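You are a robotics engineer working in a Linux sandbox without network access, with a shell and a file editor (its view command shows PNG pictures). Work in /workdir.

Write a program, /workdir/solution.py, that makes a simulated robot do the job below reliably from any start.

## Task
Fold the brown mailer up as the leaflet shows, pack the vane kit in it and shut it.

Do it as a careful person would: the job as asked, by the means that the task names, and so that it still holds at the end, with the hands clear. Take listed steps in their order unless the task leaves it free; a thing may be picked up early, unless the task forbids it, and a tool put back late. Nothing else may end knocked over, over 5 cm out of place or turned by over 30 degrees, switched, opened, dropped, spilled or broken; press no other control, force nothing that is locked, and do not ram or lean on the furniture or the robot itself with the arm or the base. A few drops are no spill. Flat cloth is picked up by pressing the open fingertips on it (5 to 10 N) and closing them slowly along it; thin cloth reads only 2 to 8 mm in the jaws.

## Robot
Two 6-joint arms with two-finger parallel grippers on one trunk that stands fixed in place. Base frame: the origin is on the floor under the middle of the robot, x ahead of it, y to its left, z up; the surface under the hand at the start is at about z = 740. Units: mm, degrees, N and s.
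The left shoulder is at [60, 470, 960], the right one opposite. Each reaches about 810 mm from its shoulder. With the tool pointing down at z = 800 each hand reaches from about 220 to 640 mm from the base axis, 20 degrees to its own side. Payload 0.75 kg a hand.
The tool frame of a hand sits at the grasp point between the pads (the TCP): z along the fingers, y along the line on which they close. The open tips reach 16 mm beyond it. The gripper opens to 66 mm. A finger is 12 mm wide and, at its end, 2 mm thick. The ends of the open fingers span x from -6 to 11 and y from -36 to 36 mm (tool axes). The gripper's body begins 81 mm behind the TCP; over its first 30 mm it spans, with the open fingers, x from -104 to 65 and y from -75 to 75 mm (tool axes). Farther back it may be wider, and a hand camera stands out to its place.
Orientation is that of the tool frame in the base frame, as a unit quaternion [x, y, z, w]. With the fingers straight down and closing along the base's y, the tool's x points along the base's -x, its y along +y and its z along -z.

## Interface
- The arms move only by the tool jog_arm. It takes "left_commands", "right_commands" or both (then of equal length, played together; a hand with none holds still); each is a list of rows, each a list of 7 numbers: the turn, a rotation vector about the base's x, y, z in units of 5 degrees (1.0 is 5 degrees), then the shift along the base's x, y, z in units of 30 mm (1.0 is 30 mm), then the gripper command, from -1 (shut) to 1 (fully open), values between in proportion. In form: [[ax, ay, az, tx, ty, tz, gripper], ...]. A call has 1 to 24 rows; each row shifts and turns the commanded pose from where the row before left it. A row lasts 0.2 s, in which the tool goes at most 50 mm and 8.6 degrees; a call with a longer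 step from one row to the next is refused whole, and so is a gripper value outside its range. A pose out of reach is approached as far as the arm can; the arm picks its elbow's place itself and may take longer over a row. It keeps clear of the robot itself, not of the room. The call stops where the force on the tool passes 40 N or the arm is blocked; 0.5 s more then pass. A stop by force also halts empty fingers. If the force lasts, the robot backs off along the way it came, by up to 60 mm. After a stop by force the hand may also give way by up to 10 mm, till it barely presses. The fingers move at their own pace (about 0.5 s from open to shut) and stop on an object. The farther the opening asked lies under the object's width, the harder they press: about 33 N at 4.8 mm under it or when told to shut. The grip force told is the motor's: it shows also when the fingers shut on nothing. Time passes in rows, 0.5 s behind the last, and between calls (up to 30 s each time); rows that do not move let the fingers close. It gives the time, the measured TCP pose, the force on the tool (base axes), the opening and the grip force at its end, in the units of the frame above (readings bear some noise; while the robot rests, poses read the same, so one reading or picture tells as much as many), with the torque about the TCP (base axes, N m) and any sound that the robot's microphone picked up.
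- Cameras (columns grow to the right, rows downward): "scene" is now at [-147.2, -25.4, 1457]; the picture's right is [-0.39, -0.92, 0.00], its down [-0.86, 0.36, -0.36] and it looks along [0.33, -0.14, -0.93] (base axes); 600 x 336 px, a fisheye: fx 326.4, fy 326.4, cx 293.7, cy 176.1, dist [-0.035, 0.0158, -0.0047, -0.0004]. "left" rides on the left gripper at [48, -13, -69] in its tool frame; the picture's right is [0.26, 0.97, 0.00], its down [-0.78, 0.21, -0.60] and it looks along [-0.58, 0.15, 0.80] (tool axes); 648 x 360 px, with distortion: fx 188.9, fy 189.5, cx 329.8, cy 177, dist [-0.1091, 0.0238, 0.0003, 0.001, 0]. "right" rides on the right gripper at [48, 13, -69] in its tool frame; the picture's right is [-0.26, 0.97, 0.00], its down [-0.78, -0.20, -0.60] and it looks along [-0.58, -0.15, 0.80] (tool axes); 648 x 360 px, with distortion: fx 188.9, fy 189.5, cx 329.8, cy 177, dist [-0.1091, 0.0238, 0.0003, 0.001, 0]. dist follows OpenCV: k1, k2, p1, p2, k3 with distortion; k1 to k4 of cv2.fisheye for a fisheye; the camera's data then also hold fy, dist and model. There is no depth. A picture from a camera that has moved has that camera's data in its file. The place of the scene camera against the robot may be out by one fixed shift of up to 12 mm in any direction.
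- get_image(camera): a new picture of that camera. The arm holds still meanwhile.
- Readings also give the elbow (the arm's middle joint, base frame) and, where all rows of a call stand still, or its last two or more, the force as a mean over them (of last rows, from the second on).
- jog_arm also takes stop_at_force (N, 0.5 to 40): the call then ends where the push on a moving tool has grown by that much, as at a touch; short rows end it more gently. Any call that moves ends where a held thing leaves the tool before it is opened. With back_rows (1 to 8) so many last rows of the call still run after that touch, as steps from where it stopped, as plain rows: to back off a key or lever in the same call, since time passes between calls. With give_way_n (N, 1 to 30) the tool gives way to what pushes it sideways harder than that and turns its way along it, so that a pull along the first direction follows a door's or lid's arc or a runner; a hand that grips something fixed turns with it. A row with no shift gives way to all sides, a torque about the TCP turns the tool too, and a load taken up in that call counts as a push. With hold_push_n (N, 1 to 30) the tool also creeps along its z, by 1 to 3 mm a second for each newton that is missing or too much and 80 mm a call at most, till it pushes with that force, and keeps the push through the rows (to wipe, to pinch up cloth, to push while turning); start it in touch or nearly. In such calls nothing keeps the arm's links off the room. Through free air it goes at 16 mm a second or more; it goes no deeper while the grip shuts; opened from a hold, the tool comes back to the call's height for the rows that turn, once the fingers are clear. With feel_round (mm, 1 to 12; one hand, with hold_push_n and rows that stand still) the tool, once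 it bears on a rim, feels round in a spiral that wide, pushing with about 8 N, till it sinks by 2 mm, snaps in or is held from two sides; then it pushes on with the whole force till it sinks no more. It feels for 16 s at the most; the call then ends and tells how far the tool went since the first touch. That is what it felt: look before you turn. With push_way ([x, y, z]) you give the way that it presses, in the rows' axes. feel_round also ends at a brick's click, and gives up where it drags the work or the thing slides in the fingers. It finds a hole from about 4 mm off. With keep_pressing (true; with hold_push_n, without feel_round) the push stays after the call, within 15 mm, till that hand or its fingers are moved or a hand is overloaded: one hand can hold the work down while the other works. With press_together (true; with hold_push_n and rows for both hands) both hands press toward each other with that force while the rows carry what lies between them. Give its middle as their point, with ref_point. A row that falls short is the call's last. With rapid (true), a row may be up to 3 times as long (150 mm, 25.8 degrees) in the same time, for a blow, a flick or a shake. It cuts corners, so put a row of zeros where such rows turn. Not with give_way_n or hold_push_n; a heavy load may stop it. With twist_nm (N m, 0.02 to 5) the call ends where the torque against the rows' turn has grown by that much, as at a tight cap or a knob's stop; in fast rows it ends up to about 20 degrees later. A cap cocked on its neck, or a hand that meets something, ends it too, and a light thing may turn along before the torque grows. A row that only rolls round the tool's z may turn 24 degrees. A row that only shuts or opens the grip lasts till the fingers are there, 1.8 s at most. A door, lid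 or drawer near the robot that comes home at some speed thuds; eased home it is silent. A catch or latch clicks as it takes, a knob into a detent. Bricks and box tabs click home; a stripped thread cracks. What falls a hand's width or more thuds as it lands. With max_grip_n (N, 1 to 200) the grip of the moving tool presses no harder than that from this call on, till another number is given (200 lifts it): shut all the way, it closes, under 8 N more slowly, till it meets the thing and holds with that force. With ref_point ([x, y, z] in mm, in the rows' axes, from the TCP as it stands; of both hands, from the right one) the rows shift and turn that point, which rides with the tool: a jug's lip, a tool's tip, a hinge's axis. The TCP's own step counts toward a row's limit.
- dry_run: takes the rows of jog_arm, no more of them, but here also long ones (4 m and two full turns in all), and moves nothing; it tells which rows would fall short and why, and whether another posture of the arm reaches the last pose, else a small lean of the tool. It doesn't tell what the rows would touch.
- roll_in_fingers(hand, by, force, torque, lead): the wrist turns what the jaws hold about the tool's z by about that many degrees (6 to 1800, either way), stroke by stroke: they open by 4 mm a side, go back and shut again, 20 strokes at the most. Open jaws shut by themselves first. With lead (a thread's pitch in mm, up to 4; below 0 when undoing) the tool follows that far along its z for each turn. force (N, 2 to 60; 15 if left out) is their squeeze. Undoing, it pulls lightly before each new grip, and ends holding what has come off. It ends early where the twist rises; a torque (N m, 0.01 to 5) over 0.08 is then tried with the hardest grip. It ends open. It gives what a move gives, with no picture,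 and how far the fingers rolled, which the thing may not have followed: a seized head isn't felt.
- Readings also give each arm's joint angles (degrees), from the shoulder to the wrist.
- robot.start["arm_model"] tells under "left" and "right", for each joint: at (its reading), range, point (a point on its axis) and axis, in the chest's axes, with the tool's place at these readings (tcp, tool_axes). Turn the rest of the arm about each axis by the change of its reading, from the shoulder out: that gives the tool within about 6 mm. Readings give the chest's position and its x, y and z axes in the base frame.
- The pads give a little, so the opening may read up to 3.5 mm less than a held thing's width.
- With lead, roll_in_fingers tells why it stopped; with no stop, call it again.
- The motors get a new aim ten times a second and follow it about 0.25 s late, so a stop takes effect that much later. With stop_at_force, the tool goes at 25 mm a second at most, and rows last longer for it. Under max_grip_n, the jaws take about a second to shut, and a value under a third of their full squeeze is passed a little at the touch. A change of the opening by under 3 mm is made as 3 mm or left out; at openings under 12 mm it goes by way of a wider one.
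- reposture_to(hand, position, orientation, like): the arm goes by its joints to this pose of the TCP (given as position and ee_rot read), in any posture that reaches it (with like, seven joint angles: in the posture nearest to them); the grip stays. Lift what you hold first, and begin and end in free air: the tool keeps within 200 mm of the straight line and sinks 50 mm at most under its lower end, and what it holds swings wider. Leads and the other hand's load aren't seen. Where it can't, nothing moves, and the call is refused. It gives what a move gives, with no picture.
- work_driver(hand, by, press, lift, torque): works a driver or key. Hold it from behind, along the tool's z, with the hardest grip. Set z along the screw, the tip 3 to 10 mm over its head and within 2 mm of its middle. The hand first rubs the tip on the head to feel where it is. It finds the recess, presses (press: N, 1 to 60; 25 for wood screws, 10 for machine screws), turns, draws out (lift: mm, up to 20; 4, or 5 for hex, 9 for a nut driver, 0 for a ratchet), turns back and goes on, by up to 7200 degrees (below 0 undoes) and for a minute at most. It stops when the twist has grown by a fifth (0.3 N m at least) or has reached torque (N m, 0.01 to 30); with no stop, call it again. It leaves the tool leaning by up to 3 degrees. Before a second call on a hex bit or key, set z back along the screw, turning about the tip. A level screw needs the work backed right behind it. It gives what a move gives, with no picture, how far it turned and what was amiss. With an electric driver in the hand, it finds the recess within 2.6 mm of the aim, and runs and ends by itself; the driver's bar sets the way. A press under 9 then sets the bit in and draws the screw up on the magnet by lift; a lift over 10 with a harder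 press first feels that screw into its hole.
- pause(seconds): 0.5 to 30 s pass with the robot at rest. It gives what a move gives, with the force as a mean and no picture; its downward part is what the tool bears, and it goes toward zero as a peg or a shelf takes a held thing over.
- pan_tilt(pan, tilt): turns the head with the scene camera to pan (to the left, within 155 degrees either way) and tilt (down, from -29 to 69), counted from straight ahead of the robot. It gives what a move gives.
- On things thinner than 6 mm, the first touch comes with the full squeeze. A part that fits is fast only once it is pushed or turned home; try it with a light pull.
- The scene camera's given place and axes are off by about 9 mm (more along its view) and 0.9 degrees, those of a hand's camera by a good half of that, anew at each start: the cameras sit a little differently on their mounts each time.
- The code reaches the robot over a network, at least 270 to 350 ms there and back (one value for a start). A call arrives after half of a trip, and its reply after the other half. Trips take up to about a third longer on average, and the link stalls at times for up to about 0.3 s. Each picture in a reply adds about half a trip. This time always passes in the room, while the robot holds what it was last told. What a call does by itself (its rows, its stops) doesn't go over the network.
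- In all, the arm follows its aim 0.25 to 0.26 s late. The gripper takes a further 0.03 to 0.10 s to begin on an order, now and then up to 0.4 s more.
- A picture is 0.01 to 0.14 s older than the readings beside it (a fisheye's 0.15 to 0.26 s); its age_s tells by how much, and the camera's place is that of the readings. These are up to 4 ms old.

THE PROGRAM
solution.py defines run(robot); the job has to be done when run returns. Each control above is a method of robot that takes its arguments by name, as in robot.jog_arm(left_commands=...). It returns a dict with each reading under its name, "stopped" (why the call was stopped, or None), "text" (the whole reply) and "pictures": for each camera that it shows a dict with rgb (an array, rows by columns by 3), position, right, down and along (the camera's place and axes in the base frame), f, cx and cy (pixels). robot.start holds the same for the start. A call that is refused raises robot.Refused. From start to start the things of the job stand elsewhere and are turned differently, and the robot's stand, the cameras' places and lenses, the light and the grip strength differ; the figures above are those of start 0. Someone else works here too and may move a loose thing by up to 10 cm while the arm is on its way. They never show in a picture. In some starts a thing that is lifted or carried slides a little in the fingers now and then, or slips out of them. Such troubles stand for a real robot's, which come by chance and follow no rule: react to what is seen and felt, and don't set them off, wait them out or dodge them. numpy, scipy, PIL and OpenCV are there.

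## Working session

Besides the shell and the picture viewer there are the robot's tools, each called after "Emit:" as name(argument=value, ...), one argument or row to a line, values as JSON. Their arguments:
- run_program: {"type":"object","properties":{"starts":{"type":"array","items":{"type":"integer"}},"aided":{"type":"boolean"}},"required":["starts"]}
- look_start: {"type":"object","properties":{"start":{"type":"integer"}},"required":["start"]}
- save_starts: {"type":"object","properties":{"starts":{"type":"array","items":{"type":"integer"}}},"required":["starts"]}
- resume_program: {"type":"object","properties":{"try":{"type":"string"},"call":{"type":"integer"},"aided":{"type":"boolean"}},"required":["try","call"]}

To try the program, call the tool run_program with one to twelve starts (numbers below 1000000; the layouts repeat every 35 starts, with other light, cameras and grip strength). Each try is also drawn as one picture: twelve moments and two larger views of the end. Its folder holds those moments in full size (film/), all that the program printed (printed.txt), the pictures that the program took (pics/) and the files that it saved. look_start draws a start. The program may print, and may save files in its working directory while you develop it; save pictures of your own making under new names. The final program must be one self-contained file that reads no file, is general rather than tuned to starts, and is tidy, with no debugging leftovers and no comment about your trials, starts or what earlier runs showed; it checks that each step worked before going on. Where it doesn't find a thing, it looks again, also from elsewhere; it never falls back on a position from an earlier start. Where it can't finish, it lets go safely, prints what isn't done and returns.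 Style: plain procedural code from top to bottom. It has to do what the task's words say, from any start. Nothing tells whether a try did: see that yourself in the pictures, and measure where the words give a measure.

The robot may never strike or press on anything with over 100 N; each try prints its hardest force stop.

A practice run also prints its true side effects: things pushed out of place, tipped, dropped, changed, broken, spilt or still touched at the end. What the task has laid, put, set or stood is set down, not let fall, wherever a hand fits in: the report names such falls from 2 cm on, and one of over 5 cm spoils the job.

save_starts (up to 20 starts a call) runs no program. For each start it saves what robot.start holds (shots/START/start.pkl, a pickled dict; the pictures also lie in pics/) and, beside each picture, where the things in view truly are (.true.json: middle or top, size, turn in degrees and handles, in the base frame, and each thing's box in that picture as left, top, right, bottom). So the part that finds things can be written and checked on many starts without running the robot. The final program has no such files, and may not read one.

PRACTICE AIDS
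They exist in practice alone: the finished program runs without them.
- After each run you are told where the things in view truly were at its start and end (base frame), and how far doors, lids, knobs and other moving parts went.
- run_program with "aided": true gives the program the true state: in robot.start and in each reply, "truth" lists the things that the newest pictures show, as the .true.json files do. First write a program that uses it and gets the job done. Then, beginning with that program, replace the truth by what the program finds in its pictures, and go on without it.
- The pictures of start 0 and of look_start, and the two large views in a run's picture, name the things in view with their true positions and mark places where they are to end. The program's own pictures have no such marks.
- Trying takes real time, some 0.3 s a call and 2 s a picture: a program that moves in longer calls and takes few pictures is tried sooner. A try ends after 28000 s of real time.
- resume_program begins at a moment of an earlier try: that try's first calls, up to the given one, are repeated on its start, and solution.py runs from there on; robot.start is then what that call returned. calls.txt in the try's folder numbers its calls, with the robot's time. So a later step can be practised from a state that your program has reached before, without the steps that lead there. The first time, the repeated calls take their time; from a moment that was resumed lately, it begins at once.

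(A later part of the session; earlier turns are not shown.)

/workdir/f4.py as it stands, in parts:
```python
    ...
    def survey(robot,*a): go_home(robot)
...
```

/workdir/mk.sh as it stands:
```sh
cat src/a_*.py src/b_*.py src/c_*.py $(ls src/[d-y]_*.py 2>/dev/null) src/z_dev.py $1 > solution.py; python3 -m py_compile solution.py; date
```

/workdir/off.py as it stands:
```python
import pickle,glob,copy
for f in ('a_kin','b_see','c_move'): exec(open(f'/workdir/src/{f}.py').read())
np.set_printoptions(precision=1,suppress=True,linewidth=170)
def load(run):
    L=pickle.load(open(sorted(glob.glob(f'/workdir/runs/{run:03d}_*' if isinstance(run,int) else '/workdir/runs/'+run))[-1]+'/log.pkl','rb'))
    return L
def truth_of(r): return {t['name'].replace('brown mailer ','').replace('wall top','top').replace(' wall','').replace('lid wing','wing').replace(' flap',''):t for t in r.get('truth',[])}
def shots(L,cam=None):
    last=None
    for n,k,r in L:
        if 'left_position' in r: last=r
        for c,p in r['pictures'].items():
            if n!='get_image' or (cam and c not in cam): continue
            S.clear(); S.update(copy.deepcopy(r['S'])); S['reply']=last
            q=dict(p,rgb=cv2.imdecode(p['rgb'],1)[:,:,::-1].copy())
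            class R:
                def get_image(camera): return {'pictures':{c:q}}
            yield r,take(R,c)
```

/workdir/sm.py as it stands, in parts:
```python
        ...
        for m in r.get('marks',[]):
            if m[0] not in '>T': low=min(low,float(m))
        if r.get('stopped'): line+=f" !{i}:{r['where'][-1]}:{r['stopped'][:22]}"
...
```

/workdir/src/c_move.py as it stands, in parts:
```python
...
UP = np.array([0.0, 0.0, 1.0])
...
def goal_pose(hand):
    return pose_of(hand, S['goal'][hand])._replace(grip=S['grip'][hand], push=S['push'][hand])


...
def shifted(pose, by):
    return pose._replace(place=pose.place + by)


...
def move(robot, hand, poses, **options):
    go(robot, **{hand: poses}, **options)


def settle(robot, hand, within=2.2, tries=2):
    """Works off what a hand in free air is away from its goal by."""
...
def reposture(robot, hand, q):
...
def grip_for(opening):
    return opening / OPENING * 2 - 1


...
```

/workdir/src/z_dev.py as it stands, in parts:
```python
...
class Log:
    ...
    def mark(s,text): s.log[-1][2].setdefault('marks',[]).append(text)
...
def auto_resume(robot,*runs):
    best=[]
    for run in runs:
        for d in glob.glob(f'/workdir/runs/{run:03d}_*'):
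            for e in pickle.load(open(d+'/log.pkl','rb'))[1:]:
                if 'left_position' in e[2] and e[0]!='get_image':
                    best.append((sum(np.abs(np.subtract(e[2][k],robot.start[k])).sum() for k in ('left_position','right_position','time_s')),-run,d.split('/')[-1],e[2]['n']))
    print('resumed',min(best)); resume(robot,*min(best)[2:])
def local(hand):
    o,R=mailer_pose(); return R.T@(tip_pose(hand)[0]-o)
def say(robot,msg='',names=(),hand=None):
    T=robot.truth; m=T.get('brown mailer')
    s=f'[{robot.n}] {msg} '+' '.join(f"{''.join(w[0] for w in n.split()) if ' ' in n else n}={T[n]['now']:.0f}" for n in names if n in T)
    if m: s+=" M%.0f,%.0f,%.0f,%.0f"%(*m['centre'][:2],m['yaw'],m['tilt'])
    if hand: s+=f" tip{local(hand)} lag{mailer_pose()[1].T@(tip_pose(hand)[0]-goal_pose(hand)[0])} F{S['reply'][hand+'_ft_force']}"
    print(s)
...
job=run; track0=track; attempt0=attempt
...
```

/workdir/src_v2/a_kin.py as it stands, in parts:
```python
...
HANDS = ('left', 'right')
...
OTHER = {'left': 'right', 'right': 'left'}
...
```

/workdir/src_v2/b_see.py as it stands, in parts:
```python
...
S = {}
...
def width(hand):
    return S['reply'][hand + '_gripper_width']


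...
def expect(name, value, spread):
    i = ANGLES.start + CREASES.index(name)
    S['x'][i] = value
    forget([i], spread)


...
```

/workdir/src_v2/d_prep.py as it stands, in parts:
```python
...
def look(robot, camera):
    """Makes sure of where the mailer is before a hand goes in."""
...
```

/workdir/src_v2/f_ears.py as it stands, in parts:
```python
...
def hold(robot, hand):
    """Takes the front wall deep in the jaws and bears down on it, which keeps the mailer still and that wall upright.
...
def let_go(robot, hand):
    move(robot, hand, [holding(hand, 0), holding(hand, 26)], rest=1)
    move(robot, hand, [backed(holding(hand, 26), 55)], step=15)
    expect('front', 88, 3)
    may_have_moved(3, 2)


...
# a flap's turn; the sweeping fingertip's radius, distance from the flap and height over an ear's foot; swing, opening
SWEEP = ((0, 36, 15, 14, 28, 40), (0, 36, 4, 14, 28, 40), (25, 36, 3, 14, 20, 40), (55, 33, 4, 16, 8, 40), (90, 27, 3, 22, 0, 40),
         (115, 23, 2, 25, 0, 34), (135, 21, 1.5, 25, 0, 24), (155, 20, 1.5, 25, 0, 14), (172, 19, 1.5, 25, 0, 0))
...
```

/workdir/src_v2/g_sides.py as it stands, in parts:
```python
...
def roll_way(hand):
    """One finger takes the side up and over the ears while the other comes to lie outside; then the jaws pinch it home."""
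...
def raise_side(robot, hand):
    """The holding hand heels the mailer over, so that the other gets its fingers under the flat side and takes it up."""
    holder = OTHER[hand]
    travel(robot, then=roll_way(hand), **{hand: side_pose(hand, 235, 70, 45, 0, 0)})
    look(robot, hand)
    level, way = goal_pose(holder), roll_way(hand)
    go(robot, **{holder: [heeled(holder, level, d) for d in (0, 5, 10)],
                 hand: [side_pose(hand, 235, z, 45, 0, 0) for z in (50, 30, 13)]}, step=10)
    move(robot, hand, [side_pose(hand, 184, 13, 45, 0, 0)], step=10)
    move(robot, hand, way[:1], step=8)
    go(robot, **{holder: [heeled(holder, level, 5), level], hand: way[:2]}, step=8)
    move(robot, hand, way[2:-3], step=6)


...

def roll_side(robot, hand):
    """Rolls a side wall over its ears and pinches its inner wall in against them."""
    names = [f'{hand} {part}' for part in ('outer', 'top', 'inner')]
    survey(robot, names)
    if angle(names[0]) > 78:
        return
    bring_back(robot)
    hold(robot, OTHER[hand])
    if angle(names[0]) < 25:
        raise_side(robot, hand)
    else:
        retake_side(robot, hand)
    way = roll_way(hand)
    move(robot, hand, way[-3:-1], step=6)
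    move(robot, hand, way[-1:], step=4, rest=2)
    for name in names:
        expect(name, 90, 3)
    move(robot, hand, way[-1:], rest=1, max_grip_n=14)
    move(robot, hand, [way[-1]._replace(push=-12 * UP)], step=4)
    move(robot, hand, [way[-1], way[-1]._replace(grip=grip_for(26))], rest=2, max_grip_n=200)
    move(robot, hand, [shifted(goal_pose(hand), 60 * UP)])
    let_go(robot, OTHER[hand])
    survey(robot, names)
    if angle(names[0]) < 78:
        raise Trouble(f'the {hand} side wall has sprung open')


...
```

```bash
cd /workdir; python3 - <<'E'
p='src/f_ears.py'; s=open(p).read()
s=s.replace("SWEEP = ((0, 36, 15, 14, 28, 40), (0, 36, 4, 14, 28, 40),","SWEEP = ((0, 36, 23, 14, 28, 46), (0, 36, 4, 14, 28, 40),")
open(p,'w').write(s)
E
python3 sm.py 69_44; python3 sm.py 69_44 337 385 lo,lt,li,lfe,lbe | cut -c1-190
```

```text
== 069_start44
0 get_ready ->  M349,-3,-144 
89 raise_front [109 the front wall slid off the fingertip] ->  M350,-3,-144 
119 raise_front [133 the front wall slid off the fingertip] ->  M351,-8,-145 
143 raise_front [157 the front wall slid off the fingertip] ->  M351,-9,-146 
167 raise_front [182 the front wall slid off the fingertip] ->  M352,-11,-147 
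192 raise_front -> F88 B38 lfe-12 rfe-12 M377,-6,-90 
246 raise_back -> B86 lbe-10 rbe-8 M380,-3,-91 
272 fold_ears right !288:fold_flap:7:stopped in row 7 (righ [288 stopped in row 7 (right hand): the force on the tool] -> B83 rfe1 rbe92 M386,3,-90 
296 fold_ears right -> rfe92 M389,2,-89 s0.65
312 fold_ears left -> lfe92 lbe92 M396,1,-91 s0.68
336 roll_side left [367 the left side wall has sprung open] -> lo51 lt49 li63 lbe87 M376,3,-89 
367 roll_side left [390 the left side wall has sprung open] ->  M377,5,-88 
390 roll_side left [414 the left side wall has sprung open] ->  M379,5,-88 
414 roll_side left [437 the left side wall has sprung open] ->  M380,4,-88 
437 end None
== 069_start44
337 survey:2 go_home:5 lo0 lt-0 li0 lfe92 lbe92 M396,1,-91 l[-131 -42 131] lag[-1 4 1] F[-1 -1 -3] w39.6 r[69 -52 129] lag[0 0 -1] F[0 -1 -3] w25.8 
338 go_home:6 travel:13 lo0 lt-0 li0 lfe92 lbe92 M396,1,-91 l[-306 -70 236] lag[3 4 6] F[1 1 -2] w65.6 r[309 -60 236] lag[-1 2 6] F[-1 2 -3] w66.0 
339 roll_side:3 survey:6 lo0 lt-0 li0 lfe92 lbe92 M396,1,-91 scene est[396. -0.4 -90.9] lo-0 lt0 li0 lfe92 lbe91 0.90 0.90
340 hold:4 travel:13 lfe92 lbe92 M396,1,-91 r[84 -58 88] lag[2 -2 -1] F[2 -3 1] w39.8 
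341 hold:5 look:3 lfe92 lbe92 M396,1,-91 right est[398.1 -1.5 -91.1] lo-0 lt-0 li-0 lfe96 lbe92 0.91
342 roll_side:7 hold:6 lo0 lfe92 lbe92 M396,1,-91 r[37 -54 29] lag[1 -1 0] F[3 -1 2] w29.8 
343 roll_side:7 hold:8 lo0 lfe92 lbe92 M396,1,-90 r[36 -53 29] lag[0 0 -1] F[3 -2 2] w1.8 
344 roll_side:7 hold:9 lo0 lfe92 lbe92 M395,1,-90 r[36 -53 28] lag[0 0 -1] F[-1 -2 8] w1.8 
345 hold:13 carry:4 lo0 lfe92 lbe92 M376,2,-89 r[37 -71 28] lag[1 1 -1] F[-4 4 4] w1.8 
346 travel:11 reposture:3 lo0 lfe92 lbe92 M375,1,-89 
347 raise_side:3 travel:13 lo0 lt-0 li0 lfe92 M375,1,-89 l[-232 -17 60] lag[3 -17 -10] F[0 1 2] w0.0 
348 raise_side:4 look:3 lo0 lt-0 li0 lfe92 M375,1,-89 left est[378.9 -1.5 -89.6] lo1 lt-1 li-0 lfe96 lbe92 0.88
349 roll_side:9 raise_side:6 lo0 lt-0 li0 lfe92 M375,-1,-89/10 l[-234 -12 7] lag[1 -12 -6] F[-1 -2 3] w0.0 r[41 -53 37] lag[1 0 -1] F[-1 1 0] w1.8 
350 roll_side:9 raise_side:8 lo0 lt-0 li0 lfe92 lbe92 M375,-1,-89/10 l[-186 -11 5] lag[-2 -11 -8] F[-2 -2 2] w0.0 
351 roll_side:9 raise_side:9 lo0 lt-0 li0 lfe92 lbe92 M375,-1,-89/10 l[-184 -8 10] lag[0 -11 -10] F[0 3 -3] w0.0 
352 roll_side:9 raise_side:10 lo29 lt11 li10 lfe92 lbe92 M375,0,-89 l[-168 -2 46] lag[-3 -8 -10] F[1 3 -3] w0.0 r[36 -54 28] lag[2 0 -1] F[7 -4 12] w1.8 
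353 roll_side:9 raise_side:11 lo91 lt83 li27 lfe95 lbe93 M376,0,-90 l[-77 10 39] lag[-6 -3 3] F[-3 0 5] w50.4 
354 roll_side:9 raise_side:11 lo90 lt90 li50 lfe92 lbe91 M376,0,-90 l[-79 8 25] lag[-7 -5 -10] F[-1 0 4] w47.6 
355 roll_side:13 lo89 lt92 li70 lfe89 lbe89 M375,1,-90 l[-80 7 20] lag[0 -6 -4] F[0 -2 8] w24.6 
356 roll_side:14 lo90 lt69 li111 lfe90 lbe90 M376,2,-90 l[-86 7 21] lag[-1 -5 -4] F[7 2 2] w8.2 
357 roll_side:17 lo90 lt69 li111 lfe90 lbe90 M376,2,-89 l[-86 7 21] lag[-1 -6 -4] F[6 3 1] w8.6 
358 roll_side:18 lo90 lt70 li110 lfe90 lbe90 M375,3,-89 l[-86 7 20] lag[-1 -6 -5] F[9 2 13] w8.6 
359 roll_side:19 lo90 lt70 li108 lfe90 lbe90 M375,3,-89 l[-92 9 19] lag[-7 -3 -6] F[1 1 -1] w26.4 
360 roll_side:20 lo51 lt49 li63 lfe89 lbe87 M374,5,-88 l[-96 8 70] lag[-10 -4 -15] F[-1 1 -2] w26.4 
361 roll_side:21 let_go:1 lo51 lt49 li63 lfe89 lbe87 M376,3,-89 r[35 -51 29] lag[-1 2 -1] F[-1 1 1] w25.8 
362 roll_side:21 let_go:2 lo51 lt49 li63 lfe89 lbe87 M376,3,-89 r[70 -53 69] lag[0 0 -3] F[-3 3 -3] w25.8 
363 survey:2 go_home:5 lo51 lt49 li63 lfe89 lbe87 M376,3,-89 l[-93 11 120] lag[-8 -2 -10] F[0 0 -3] w26.4 r[70 -51 129] lag[0 1 -1] F[1 -1 -3] w25.8 
364 go_home:6 travel:10 li63 lfe89 M376,3,-89 l[-356 105 298] lag[-2 -3 -2] F[1 0 -2] w26.4 
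365 travel:11 reposture:3 li63 lfe89 M376,3,-89 
366 go_home:6 travel:13 lo51 lt49 li63 lfe89 lbe87 M376,3,-89 l[-310 -48 228] lag[1 -2 -2] F[-1 -1 -1] w66.0 r[307 -49 235] lag[-1 2 5] F[0 1 -2] w66.0 
367 roll_side:22 survey:6 lo51 lt49 li63 lfe89 lbe87 M376,3,-89 scene est[377. 2.3 -89.1] lo51 lt53 li55 lfe96 lbe92 0.78 0.94 TROUBLE the left side wall has sprung open >roll_side ('left',)
368 roll_side:3 survey:6 lo51 lt49 li63 lfe89 lbe87 M376,3,-89 scene est[377.5 2.4 -89.1] lo51 lt53 li55 lfe96 lbe92 0.94 0.94
369 hold:4 travel:13 li63 lfe89 lbe87 M376,3,-89 r[83 -57 89] lag[1 -1 1] F[3 -1 2] w39.8 
370 hold:5 look:3 li63 lfe89 lbe87 M376,3,-89 right est[378.5 1.3 -89.4] lo51 lt56 li58 lfe96 lbe92 0.89
371 roll_side:7 hold:6 lo51 li63 lfe89 lbe87 M376,3,-89 r[37 -54 29] lag[1 -1 0] F[3 -2 2] w29.8 
372 roll_side:7 hold:8 lo51 li63 lfe89 lbe87 M376,3,-89 r[36 -54 29] lag[0 0 0] F[3 -2 3] w1.8 
373 roll_side:7 hold:9 lo51 li63 lfe89 lbe87 M376,3,-89 r[36 -53 29] lag[0 0 0] F[2 -4 12] w1.8 
374 travel:11 reposture:3 lo51 li63 lfe89 lbe87 M376,4,-89 
375 retake_side:3 travel:13 lo51 lt49 li63 lfe89 lbe87 M377,4,-89 l[-172 10 83] lag[1 -2 -4] F[-2 -2 1] w66.0 
376 retake_side:4 look:3 lo51 lt49 li63 lfe89 lbe87 M377,4,-89 left est[381.4 0.2 -89.3] lo51 lt56 li58 lfe96 lbe92 0.87
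377 roll_side:11 retake_side:5 lo84 lt55 li77 lfe89 lbe88 M377,4,-89 l[-72 12 31] lag[0 0 -4] F[-3 -1 2] w44.8 
378 roll_side:13 lo88 lt71 li92 lfe90 lbe89 M377,3,-89 l[-80 11 19] lag[0 -2 -5] F[-3 -1 2] w24.4 
379 roll_side:14 lo90 lt68 li112 lfe90 lbe90 M377,4,-88 l[-86 9 19] lag[-1 -4 -6] F[8 3 -4] w8.0 
380 roll_side:17 lo90 lt68 li112 lfe90 lbe90 M377,4,-88 l[-87 9 19] lag[-1 -4 -6] F[7 2 -6] w8.4 
381 roll_side:18 lo90 lt68 li112 lfe90 lbe90 M377,4,-88 l[-87 9 19] lag[-1 -4 -6] F[8 3 6] w8.6 
382 roll_side:19 lo89 lt69 li101 lfe89 lbe89 M377,5,-88 l[-88 10 19] lag[-3 -3 -6] F[4 1 -2] w26.4 
383 roll_side:20 lo52 lt50 li66 lfe89 lbe88 M377,5,-88 l[-87 13 82] lag[-1 0 -3] F[-1 0 -3] w26.4 
384 roll_side:21 let_go:1 lo52 lt50 li66 lfe89 lbe88 M377,5,-88 r[36 -50 29] lag[0 2 0] F[1 -3 1] w25.8 
385 roll_side:21 let_go:2 lo52 lt50 li66 lfe89 lbe88 M377,5,-88 r[72 -53 69] lag[2 0 -4] F[-4 3 -4] w25.8 
```

```bash
cd /workdir; for r in 57 58 59 60; do python3 - $r <<'E'
import sys,glob,re
d=glob.glob(f'/workdir/runs/{int(sys.argv[1]):03d}_*')[0]
print(d); print(open(d+'/printed.txt').read()[:2600])
E
done; sed -n '/^def main/,$p' runs/059_start9/solution.py
```

```text
/workdir/runs/057_start9
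[284] [386.3  -5.4 -91.5]  left back ear=97 M384,-6,-91,0
0.9237668161434978 [386.1  -6.3 -91.7] 86.63822196683387
[289] hold 1.8 front=89 M384,-5,-90,0 tip[ 35.1 -53.   29.6] lag[-0.9 -0.5  0.2] F[-1.4, 0.8, 9.0]
0.9547325102880658 [384.3  -5.1 -90.6]
[294] heeled left outer=0 left top=-0 left inner=0 left front ear=96 left back ear=97 front=90 back=84 M383,-8,-90,9 tip[-236.3    2.5   14.4] lag[-1.3  2.5  1.4] F[-3.0, 0.4, 1.7]
[295] under left outer=0 left top=-0 left inner=0 left front ear=96 left back ear=97 front=90 back=84 M382,-8,-90,9 tip[-185.4    2.2   13.3] lag[-1.4  2.2  0.3] F[-1.5, 1.2, 2.0]
[297] level left outer=29 left top=11 left inner=10 left front ear=96 left back ear=97 front=91 back=83 M384,-8,-91,0 tip[-169.     7.6   51.6] lag[-3.8  1.6 -4.5] F[3.7, -0.6, -4.1]
[298] 0.0 None left outer=49 left top=17 left inner=9 left front ear=96 left back ear=97 front=91 back=83 M384,-8,-91,0 tip[-136.8   10.3   74.5] lag[-3.5  0.3 -5.6] F[0.3, 1.3, -2.8]
[299] 19.9 None left outer=78 left top=13 left inner=6 left front ear=96 left back ear=97 front=91 back=83 M384,-8,-91,0 tip[-109.    13.7   81.4] lag[-2.9  1.  -0.8] F[-1.1, 3.7, 2.5]
[300] 43.4 None left outer=91 left top=27 left inner=12 left front ear=100 left back ear=97 front=91 back=83 M384,-8,-91,0 tip[-86.1  15.7  69.3] lag[-3.3  3.   0.5] F[-2.4, 5.5, 2.5]
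[301] 46.5 None left outer=91 left top=56 left inner=12 left front ear=101 left back ear=97 front=91 back=83 M385,-8,-91,0 tip[-75.4  15.5  59.2] lag[-3.   2.8  1.5] F[-1.9, 5.4, 2.6]
[302] 46.5 None left outer=91 left top=74 left inner=12 left front ear=101 left back ear=97 front=91 back=83 M385,-7,-91,0 tip[-71.2  15.1  51.1] lag[-1.3  2.4  2.6] F[-0.9, 2.5, 4.2]
[303] 42.0 None left outer=91 left top=89 left inner=24 left front ear=102 left back ear=97 front=91 back=84 M385,-7,-91,0 tip[-71.   16.6  39. ] lag[-0.1  3.9  4.4] F[-1.9, 4.8, 6.3]
[304] 26.9 None left outer=91 left top=90 left inner=60 left front ear=97 left back ear=94 front=91 back=84 M386,-8,-92,0 tip[-76.6  16.8  27.5] lag[-0.1  4.2  4.8] F[-0.9, 3.4, 4.1]
[305] 19.6 None left outer=89 left top=94 left inner=66 left front ear=89 left back ear=89 front=90 back=85 M386,-8,-92,0 tip[-79.8  15.2  25.3] lag[4.9 2.5 7. ] F[-1.6, 4.2, 7.2]
time_s: 605.8
left_position: [391.5, 63.2, 780.3]
left_ee_rot: [0.031, 0.944, -0.022, 0.327]
left_ft_force: [-1.6, 4.2, 7.2]
left_torque: [-0.69, -0.06, -0.2]
left_gripper_width: 19.6
left_gripper_force: 33.1
left_joint angles: [62.1, 39.7, 0.0, 96.2, 120.4, -36.6, -74.5]
left_elbow: [171.0, 260.0, 1152.9]
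right_position: [323.9, -47
/workdir/runs/058_start9
[284] [386.3  -5.4 -91.5]  lbe=97 M384,-6,-91,0
0.920704845814978 [386.   -6.4 -91.8] 86.46071482143616
[289] hold 1.8 front=90 M384,-6,-91,0 tip[ 34.7 -52.7  30.1] lag[-1.3 -0.2  0.8] F[-1.5, -0.3, 9.2]
0.9486166007905138 [384.8  -5.5 -90.9]
[294] heeled lo=0 lt=-0 li=0 lfe=96 lbe=97 front=90 back=84 M383,-8,-90,9 tip[-236.     2.6   14.3] lag[-1.   2.6  1.3] F[-2.9, 0.7, 1.7]
[295] under lo=0 lt=-0 li=0 lfe=96 lbe=97 front=90 back=84 M383,-8,-90,9 tip[-186.3    2.8   14. ] lag[-2.3  2.8  1. ] F[-2.8, 2.1, 2.1]
[297] level lo=30 lt=10 li=9 lfe=96 lbe=97 front=91 back=84 M384,-9,-91,0 tip[-169.     8.3   52.2] lag[-3.8  2.3 -3.9] F[3.3, 0.3, -2.6]
[299] 43.8 lo=91 lt=90 li=20 lfe=99 lbe=97 front=91 back=84 M385,-8,-91,0 tip[-71.1  15.5  42. ] lag[2.  2.8 3.9] F[-0.9, 4.2, 4.1]
[300] 30.8 0.8 head pan, tilt: [-0.1, 50.0] lo=91 lt=91 li=47 lfe=97 lbe=95 M385,-8,-91,0 tip[-74.5  15.1  35.3] lag[2.7 2.5 4.7] F[-1.8, 2.6, 4.8]
[301] 26.6 0.7 head pan, tilt: [-0.1, 50.0] lo=88 lt=93 li=56 lfe=90 lbe=90 M385,-8,-91,0 tip[-77.8  13.7  32.2] lag[2.2 1.  2.7] F[-0.1, 2.2, 2.2]
[302] 22.0 1.1 head pan, tilt: [-0.1, 50.0] lo=89 lt=94 li=62 lfe=90 lbe=90 M385,-8,-91,0 tip[-79.2  13.7  31.2] lag[2.8 1.1 1.7] F[2.0, -4.9, 1.9]
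[303] STOP stopped in row 1 (left hand): the held thing left the tool; the commanded pose is now the 
[304] 14.3 24.6 head pan, tilt: [-0.1, 50.0] lo=90 lt=78 li=90 lfe=90 lbe=90 M385,-8,-91,0 tip[-82.3  13.4  31.7] lag[1.7 0.8 2.2] F[-0.6, -0.4, -2.2]
[305] 15.4 6.8 head pan, tilt: [-0.1, 50.0] lo=89 lt=82 li=85 lfe=89 lbe=90 M386,-8,-91,0 tip[-82.2  14.4  33. ] lag[3.8 1.8 3.5] F[1.8, -3.1, -0.1]
[306] 15.4 6.5 head pan, tilt: [-0.1, 50.0] lo=89 lt=82 li=86 lfe=89 lbe=90 M385,-7,-91,0 tip[-83.4  13.2  33. ] lag[6.6 0.5 3.5] F[2.4, -7.2, 0.2]
[307] 15.0 5.9 head pan, tilt: [-0.1, 50.0] lo=89 lt=81 li=86 lfe=89 lbe=89 M384,-6,-90,0 tip[-84.7  11.5  33.6] lag[ 9.3 -1.1  4.1] F[0.9, -9.9, -0.6]
[308] 8.4 28.0 head pan, tilt: [-0.1, 50.0] lo=90 lt=71 li=109 lfe=90 lbe=90 M387,-8,-91,0 tip[-85.   15.2  35.2] lag[-0.2  2.5  7.2] F[-1.9, 6.7, 1.0]
[309] 8.4 27.6 head pan, tilt: [-0.1, 50.0] lo=90 lt=71 li=109 lfe=90 lbe=90 M388,-10,-92,0 tip[-82.8  17.7  33.8] lag[ 1.9  5.1 13.8] F[-5.4, 10.5, 8.6]
[311] open lo=87 lt=68 li=84 lfe=89 lbe=89 front=90 back=85 M387,-9,-91,0 tip[-78.7  16.3  30.8] lag[ 6.   3.6 10.8] F[-2.4, 2.7, 2.9]
[312] off lo=52 lt=53 li=60 lfe=89 lbe=88 front=90 back=84 M386,-8,-91,0 tip[-82.1  13.2  79.2] lag[ 2.6  0.5 -0.8] F[-0.4, 0.1, -2.3]
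[320] [388.2  -6.3 -91.3]  front=88 back=84 lo=51 lt=53 li=60 ro=1 rt=-0 ri=0 M385,-8,-91,
/workdir/runs/059_start9
[284] [386.3  -5.4 -91.5]  lbe=97 M384,-6,-91,0
0.9152542372881356 [385.9  -6.5 -91.7] 86.21661357988032
[289] hold 1.8 front=90 M384,-4,-90,0 tip[ 35.3 -52.3  30. ] lag[-0.7  0.2  0.7] F[-1.4, 0.0, 9.7]
0.9510204081632653 [384.1  -4.2 -90.8]
[294] heeled lo=0 lt=-0 li=0 lfe=96 lbe=97 front=90 back=84 M383,-6,-90,9 tip[-235.7    2.    14.5] lag[-0.7  2.   1.5] F[-2.8, 0.5, 1.7]
[295] under lo=0 lt=-0 li=0 lfe=96 lbe=97 front=90 back=84 M383,-7,-90,9 tip[-186.2    2.7   13.8] lag[-2.2  2.7  0.8] F[-1.5, 2.0, 2.0]
[297] level lo=31 lt=9 li=8 lfe=96 lbe=97 front=91 back=84 M383,-6,-91,0 tip[-168.4    8.4   52.2] lag[-3.2  2.4 -3.9] F[3.3, -0.5, -3.1]
[299] 46.5 lo=91 lt=90 li=23 lfe=99 lbe=97 front=90 back=84 M384,-6,-91,0 tip[-70.4  14.7  38.6] lag[1.5 2.  3.1] F[-0.8, 2.8, 4.8]
[300]  21.7 1.4 [] lo=90 lt=91 li=68 lfe=94 lbe=92 M385,-6,-92,0 tip[-79.4  15.8  27.5] lag[0.6 3.2 3.5] F[-0.2, 3.5, 3.5]
[301] pinch 8.8 25.2 [] lo=90 lt=69 li=111 lfe=90 lbe=90 M385,-6,-92,0 tip[-85.1  15.   26.4] lag[0.2 2.4 1.4] F[-0.3, 1.3, 4.8]
[302] 14 8.8 14.2 [] lo=90 lt=70 li=110 lfe=90 lbe=90 M385,-6,-92,0 tip[-85.4  15.1  26.5] lag[-0.2  2.4  1.5] F[0.7, -0.7, 0.3]
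[303] down 8.8 15.1 [] lo=90 lt=71 li=109 lfe=90 lbe=90 M385,-6,-92,0 tip[-85.5  15.   26.8] lag[-0.3  2.4  1.8] F[5.8, -2.3, 12.8]
[304] 10 8.8 10.8 [] lo=90 lt=73 li=107 lfe=90 lbe=90 M385,-6,-92,0 tip[-85.7  14.9  26.4] lag[-0.5  2.2  1.4] F[3.3, 1.8, 0.7]
[305] down 8.8 10.7 [] lo=90 lt=75 li=105 lfe=90 lbe=90 M385,-6,-91,0 tip[-85.9  14.6  26.2] lag[-0.6  1.9  1.2] F[5.4, -3.3, 10.4]
[306] 7 9.1 6.8 [] lo=90 lt=76 li=104 lfe=90 lbe=90 M385,-5,-91,0 tip[-86.5  13.5  25.4] lag[-1.3  0.8  0.4] F[4.0, -0.9, 0.5]
[307] down 9.4 8.3 [] lo=90 lt=78 li=103 lfe=90 lbe=90 M385,-5,-91,0 tip[-86.5  12.8  24.5] lag[-1.2  0.1 -0.5] F[4.6, -0.5, 9.2]
[309] open lo=90 lt=78 li=101 lfe=90 lbe=89 front=90 back=85 M385,-5,-91,0 tip[-84.9   9.   21.1] lag[ 0.4 -3.6 -3.9] F[-0.1, 1.7, -1.1]
[310] off lo=90 lt=78 li=101 lfe=90 lbe=89 front=90 back=85 M385,-5,-91,0 tip[-85.7   8.6  75.3] lag[-0.5 -4.1 -9.7] F[0.7, 0.1, -2.7]
[318] [387.4  -4.  -91.8]  front=90 back=84 lo=90 lt=78 li=101 ro=1 rt=-0 ri=0 M385,-5,-91,0
0.900497512437811 [386.9  -2.7 -91.5] 89.01952983009983
[325] hold 1.8 front=90 M382,-4,-91,0 tip[-37.5 -54.4  27.9] lag[-1.5 -1.9 -1.5] F[1.7, -3.2, 2.0]
0.9435215946843853 [385.4  -3.4 -92.1]
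[330] heeled ro=1 rt=-0 ri=0 rfe=91 rbe=92 front=90 back=84 M384,-2,-91,10 tip[235.3   2.2  13. ] lag[ 0.3  2.2 -0. ] F[-2.7, -0.8, 2.6]
[331] under ro=1 rt=-0 ri=0 rfe=91 rbe=92 front=90 back=84 M383,-2,-91,10 tip[184.3   
/workdir/runs/060_start9
[358] [386.2  -2.3 -90.9]  lo=90 lt=78 li=101 ro=90 rt=78 ri=102 M384,-3,-90,0
[361] SOUND heard: click, click
[362] pressed lt=86 li=95 M384,-3,-90,0 tip[-84.6  -4.5  57.2] lag[-1.1 -0.5  0.2] F[0.5, -1.3, 23.6]
[363] pressed lt=86 li=94 M384,-3,-90,0 tip[-84.7  -4.5  57.1] lag[-1.2 -0.5  0.1] F[0.0, -0.3, 25.4]
[365] off lt=85 li=94 M382,-1,-90,0 tip[-89.  -18.3  83.2] lag[ -2.7  -3.3 -12.2] F[2.6, -3.9, -2.2]
[370] SOUND heard: click, click
[371] pressed rt=87 ri=94 M382,-1,-90,0 tip[83.4 -4.9 55.5] lag[-0.1 -0.9 -1.5] F[1.0, 3.3, 24.3]
[372] pressed rt=87 ri=93 M382,-1,-90,0 tip[83.8 -4.8 55.5] lag[ 0.3 -0.8 -1.5] F[1.6, 2.1, 26.6]
[374] off rt=86 ri=93 M382,-2,-90,0 tip[ 85.9 -15.1  92.6] lag[-0.4 -0.1 -2.7] F[3.2, 4.8, -1.9]
[380] [384.   -1.  -90.9]  front=91 back=89 lo=90 lt=85 li=94 ro=90 rt=86 ri=93 M382,-2,-90,0
0.9609375 [384.6  -0.8 -90.9]
[384] steady  M382,-2,-90,0 tip[-84.9   0.3  57.2] lag[ 0.6  0.3 -0.3] F[-4.4, 4.3, 9.2]
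[ 474.8 -335.3   23.7] {'name': 'vane kit', 'centre': [476.0, -335.0, 753.0], 'size': [86.0, 48.0, 26.0], 'yaw': -155.0, 'tilt': 0, 'foot_top_z': [740.0, 766.0]}
[390] kit 47.6  M383,-2,-90,0 tip[333.7  94.7   8.6] lag[ 0.5 -0.5 -1.4] F[-1.4, -0.4, 5.0]
[392] over 47.6 lid=-0 back=90 M389,-5,-87,1 tip[  8.7 -25.5  96.5] lag[ 0.7 -0.5 -3.5] F[-3.0, -5.0, -2.4]
[394] above lid=-6 back=89 M389,-4,-87,1 tip[ 8.   2.1 70.4] lag[ 0.  -0.9 -1.6] F[-5.1, -5.0, -0.8]
[395] down {'name': 'vane kit', 'centre': [389.0, -10.0, 762.0], 'size': [86.0, 48.0, 26.0], 'yaw': -89.0, 'tilt': 5, 'foot_top_z': [746.0, 778.0]} lid=-8 back=88 M390,-4,-86,0 tip[ 8.3  5.1 16.5] lag[0.3 2.1 1.5] F[1.6, 1.7, 7.6]
[397] out {'name': 'vane kit', 'centre': [389.0, -10.0, 756.0], 'size': [86.0, 48.0, 26.0], 'yaw': -90.0, 'tilt': 0, 'foot_top_z': [743.0, 769.0]} lid=-2 back=89 M388,-4,-87,0 tip[ 11.3 -24.1  75.9] lag[ 3.3  0.9 -9.1] F[4.0, 4.4, -1.3]
[403] [388.7  -0.4 -87.3]  front=89 back=89 lid=-2 lo=90 lt=85 li=94 ro=90 rt=86 ri=94 M388,-1,-87,0

def main(robot):
    resume(robot,"055_start9",280)
    look(robot,['front','back','left back ear','right back ear'])
    hold(robot,'right')
    roll_side(robot,'left')
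    let_go(robot,'right'); look(robot,['front','back']+SIDES)
    if angle('left inner')<70: return
    hold(robot,'left')
    roll_side(robot,'right')
    let_go(robot,'left'); look(robot,['front','back']+SIDES)
```

```bash
cd /workdir; cat > e25.py <<'E'
def main(robot):
    auto_resume(robot,69)
    S['trail']['left']=S['trail']['right'].copy()*0+np.array([[0.25, 1.8, 0.6, 0.35, 0.35, 0.4], [-0.25, -0.4, -0.3, -0.35, -0.35, -0.4]])
    for h in HANDS: reposture(robot,h,S['goal'][h])
    hand='left'; names=[f'{hand} {part}' for part in ('outer', 'top', 'inner')]
    survey(robot,names); hold(robot,'right'); raise_side(robot,hand)
    way=roll_way(hand)
    move(robot, hand, way[-3:-1], step=6); say(robot,'pre',names,hand)
    def st(): T=robot.truth; return f"{T[names[1]]['now']:.0f}/{T[names[2]]['now']:.0f} w{width(hand)} g{S['reply'][hand+'_gripper_force']:.0f} z{local(hand)[2]:.0f} x{local(hand)[0]:.0f} F{S['reply'][hand+'_ft_force'][2]:.0f} c{S['clicks']}"
    for G,P in ((7,14),(10,14),(10,22),(14,22),(14,28),(18,28)):
        move(robot,hand,way[-1:],step=4,rest=2,max_grip_n=200); s=f'G{G} P{P}: '+st()
        move(robot,hand,way[-1:],rest=1,max_grip_n=G); s+=' | '+st()
        move(robot,hand,[way[-1]._replace(push=-P*UP)],step=4); s+=' | '+st()
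        move(robot,hand,[goal_pose(hand)._replace(grip=grip_for(20))],rest=1,max_grip_n=200); s+=' | '+st()
        print(s)
        if S['clicks']: return
        move(robot,hand,[way[-1]._replace(push=-3*UP,grip=grip_for(20))],step=4)
        move(robot,hand,[way[-1]._replace(push=-3*UP)],rest=1)
        move(robot,hand,[shifted(way[-1],4*UP)],step=4)
        move(robot,hand,[shifted(way[-2],2*UP)],step=4)
E
sh mk.sh e25.py
```

```text
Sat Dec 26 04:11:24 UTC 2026
```

Emit:
resume_program(
  try="069_start44",
  call=338,
  aided=true,
)

```text
start 44: the program ran to its end; ended at 754 s after 13 calls; force stops 3, the hardest at 53 N; side effects: vk box front is still touched; picture: runs/073_start44/film.png
truly, at the start (base frame, mm): brown mailer middle [349.0, 27.0, 741.0], turned -67.0 degrees; vane kit middle [481.0, -197.0, 753.0], turned -141.0 degrees; brown mailer inside top [352.0, 29.0, 743.0], turned -67.0 degrees; brown mailer left front ear middle [235.0, 96.0, 741.0], turned to -0.0 degrees (shut 90.0, open 0.0); brown mailer left outer wall middle [304.0, 133.0, 741.0], turned to -0.0 degrees (shut 90.0, open 0.0); brown mailer left wall top middle [292.0, 160.0, 741.0], turned to 0.0 degrees (shut 90.0, open 0.0); brown mailer front wall middle [276.0, -4.0, 741.0], turned to 0.0 degrees (shut 90.0, open 0.0); brown mailer left inner wall middle [281.0, 187.0, 741.0], turned to 0.0 degrees (shut 90.0, open 0.0); brown mailer right front ear middle [319.0, -102.0, 741.0], turned to -0.0 degrees (shut 90.0, open 0.0); brown mailer left back ear middle [378.0, 156.0, 741.0], turned to 0.0 degrees (shut 90.0, open 0.0); brown mailer back wall middle [422.0, 58.0, 741.0], turned to -0.0 degrees (shut 90.0, open 0.0); brown mailer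 right outer wall middle [393.0, -79.0, 741.0], turned to -0.0 degrees (shut 90.0, open 0.0); brown mailer right wall top middle [405.0, -106.0, 741.0], turned to 0.0 degrees (shut 90.0, open 0.0); brown mailer right inner wall middle [416.0, -133.0, 741.0], turned to 0.0 degrees (shut 90.0, open 0.0); brown mailer left lid wing middle [456.0, 177.0, 741.0], turned to 0.0 degrees (shut 90.0, open 0.0); brown mailer lid middle [493.0, 88.0, 741.0], turned to -0.0 degrees (shut 90.0, open 0.0)
truly, at the end (base frame, mm): brown mailer middle [362.0, 4.0, 741.0], turned -87.0 degrees; vane kit middle [473.0, -332.0, 753.0], turned -155.0 degrees; brown mailer inside top [366.0, 4.0, 743.0], turned -87.0 degrees; brown mailer front wall middle [310.0, 1.0, 768.0], turned to 91.1 degrees (shut 90.0, open 0.0); brown mailer right front ear middle [319.0, -106.0, 767.0], turned to 9.6 degrees (shut 90.0, open 0.0); brown mailer right back ear middle [400.0, -78.0, 770.0], turned to 91.7 degrees (shut 90.0, open 0.0); brown mailer right outer wall middle [368.0, -111.0, 742.0], turned to 0.8 degrees (shut 90.0, open 0.0); brown mailer left inner wall middle [352.0, 178.0, 742.0], turned to 0.1 degrees (shut 90.0, open 0.0); brown mailer back wall middle [418.0, 7.0, 768.0], turned to 81.5 degrees (shut 90.0, open 0.0); brown mailer right wall top middle [370.0, -141.0, 742.0], turned to 0.2 degrees (shut 90.0, open 0.0); brown mailer left wall top middle [354.0, 149.0, 742.0], turned to -0.1 degrees (shut 90.0, open 0.0); brown mailer left front ear middle [326.0, 95.0, 766.0], turned to 70.2 degrees (shut 90.0, open 0.0); brown mailer lid middle [430.0, 8.0, 844.0], turned to -0.5 degrees (shut 90.0, open 0.0); brown mailer right inner wall middle [371.0, -170.0, 743.0],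 turned to -0.0 degrees (shut 90.0, open 0.0); brown mailer right lid wing middle [436.0, -88.0, 845.0], turned to -1.1 degrees (shut 90.0, open 0.0); brown mailer left outer wall middle [356.0, 119.0, 742.0], turned to 0.4 degrees (shut 90.0, open 0.0)
truly, parts that move: brown mailer left front ear turns from 90 (shut) to 0 (open) degrees: -0 at the start, -15.2 to 123.9 on the way, 70.2 at the end; brown mailer left outer wall turns from 90 (shut) to 0 (open) degrees: -0 at the start, -0.1 to 1 on the way, 0.4 at the end; brown mailer left wall top turns from 90 (shut) to 0 (open) degrees: 0 at the start, -0.3 to 0 on the way, -0.1 at the end; brown mailer front wall turns from 90 (shut) to 0 (open) degrees: 0 at the start, 0 to 143.7 on the way, 91.1 at the end; brown mailer left inner wall turns from 90 (shut) to 0 (open) degrees: 0 at the start, 0 to 0.4 on the way, 0.1 at the end; brown mailer right front ear turns from 90 (shut) to 0 (open) degrees: -0 at the start, -15.2 to 33.1 on the way, 9.6 at the end; brown mailer left back ear turns from 90 (shut) to 0 (open) degrees: 0 at the start, -22.4 to 12.4 on the way, 7.6 at the end; brown mailer back wall turns from 90 (shut) to 0 (open) degrees: -0 at the start, -0 to 144.5 on the way, 81.5 at the end
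resumed (np.float64(71.39999999999998), -69, '069_start44', 338)
TROUBLE the mailer is not where it was
```

```bash
cd /workdir; python3 - <<'E'
p='src/g_sides.py'; s=open(p).read()
a=s.index("    way = roll_way(hand)\n    move(robot, hand, way[-3:-1]"); b=s.index("    let_go(robot, OTHER[hand])\n    survey")
s=s[:a]+'''    move(robot, hand, roll_way(hand)[-3:-1], step=6)
    for name in names:
        expect(name, 90, 3)
    pinch_side(robot, hand)
'''+s[b:]
s=s.replace('''def roll_side(robot, hand):''','''def pinch_side(robot, hand):
    """Pinches the inner wall in against the ears; the loosened jaws then wipe it down till its tabs stand in their slots."""
    pinch = roll_way(hand)[-1]
    move(robot, hand, [pinch], step=4, rest=2)
    for grip, push in ((12, 22), (8, 16)):
        move(robot, hand, [pinch], step=4, rest=1, max_grip_n=grip)
        move(robot, hand, [pinch._replace(push=-push * UP)], step=4)
    move(robot, hand, [goal_pose(hand)._replace(grip=grip_for(34))], rest=1, max_grip_n=200)
    move(robot, hand, [shifted(pinch, z * UP)._replace(grip=grip_for(34)) for z in (0, 65)], step=13)


def roll_side(robot, hand):''')
s=s.replace("""    look(robot, hand)
    level, way""","""    settle(robot, hand, 3)
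    look(robot, hand)
    level, way""")
open(p,'w').write(s)
E
cat > e25.py <<'E'
pinch0=pinch_side
def pinch_side(robot,hand):
    if 'exp' in S['done']: return pinch0(robot,hand)
    S['done'].add('exp')
    names=[f'{hand} {part}' for part in ('outer', 'top', 'inner')]
    way=roll_way(hand)
    def st(): T=robot.truth; return f"{T[names[1]]['now']:.0f}/{T[names[2]]['now']:.0f} w{width(hand)} g{S['reply'][hand+'_gripper_force']:.0f} z{local(hand)[2]:.0f} F{S['reply'][hand+'_ft_force'][2]:.0f}"
    for G,P in ((7,14),(10,22),(14,26)):
        move(robot,hand,way[-1:],step=4,rest=2,max_grip_n=200); s=f'G{G} P{P}: '+st()
        move(robot,hand,way[-1:],rest=1,max_grip_n=G); s+=' | '+st()
        move(robot,hand,[way[-1]._replace(push=-P*UP)],step=4); s+=' | '+st()
        robot.mark('X'+s)
        if S['clicks']: break
        move(robot,hand,[way[-1]._replace(push=-3*UP)],step=4,max_grip_n=200)
        move(robot,hand,[way[-1]._replace(push=8*UP)],step=4)
        move(robot,hand,[way[-1]._replace(grip=grip_for(14))],step=4,rest=1)
    pinch0(robot,hand)
def main(robot): job(robot)
E
python3 - <<'E'
p='/workdir/sm.py'; s=open(p).read()
s=s.replace("if m[0] not in '>T': low","if m[0]=='X': print('   ',i,m[1:])\n            elif m[0] not in '>T': low")
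open(p,'w').write(s)
E
sh mk.sh e25.py
```

```text
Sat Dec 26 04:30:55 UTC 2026
```

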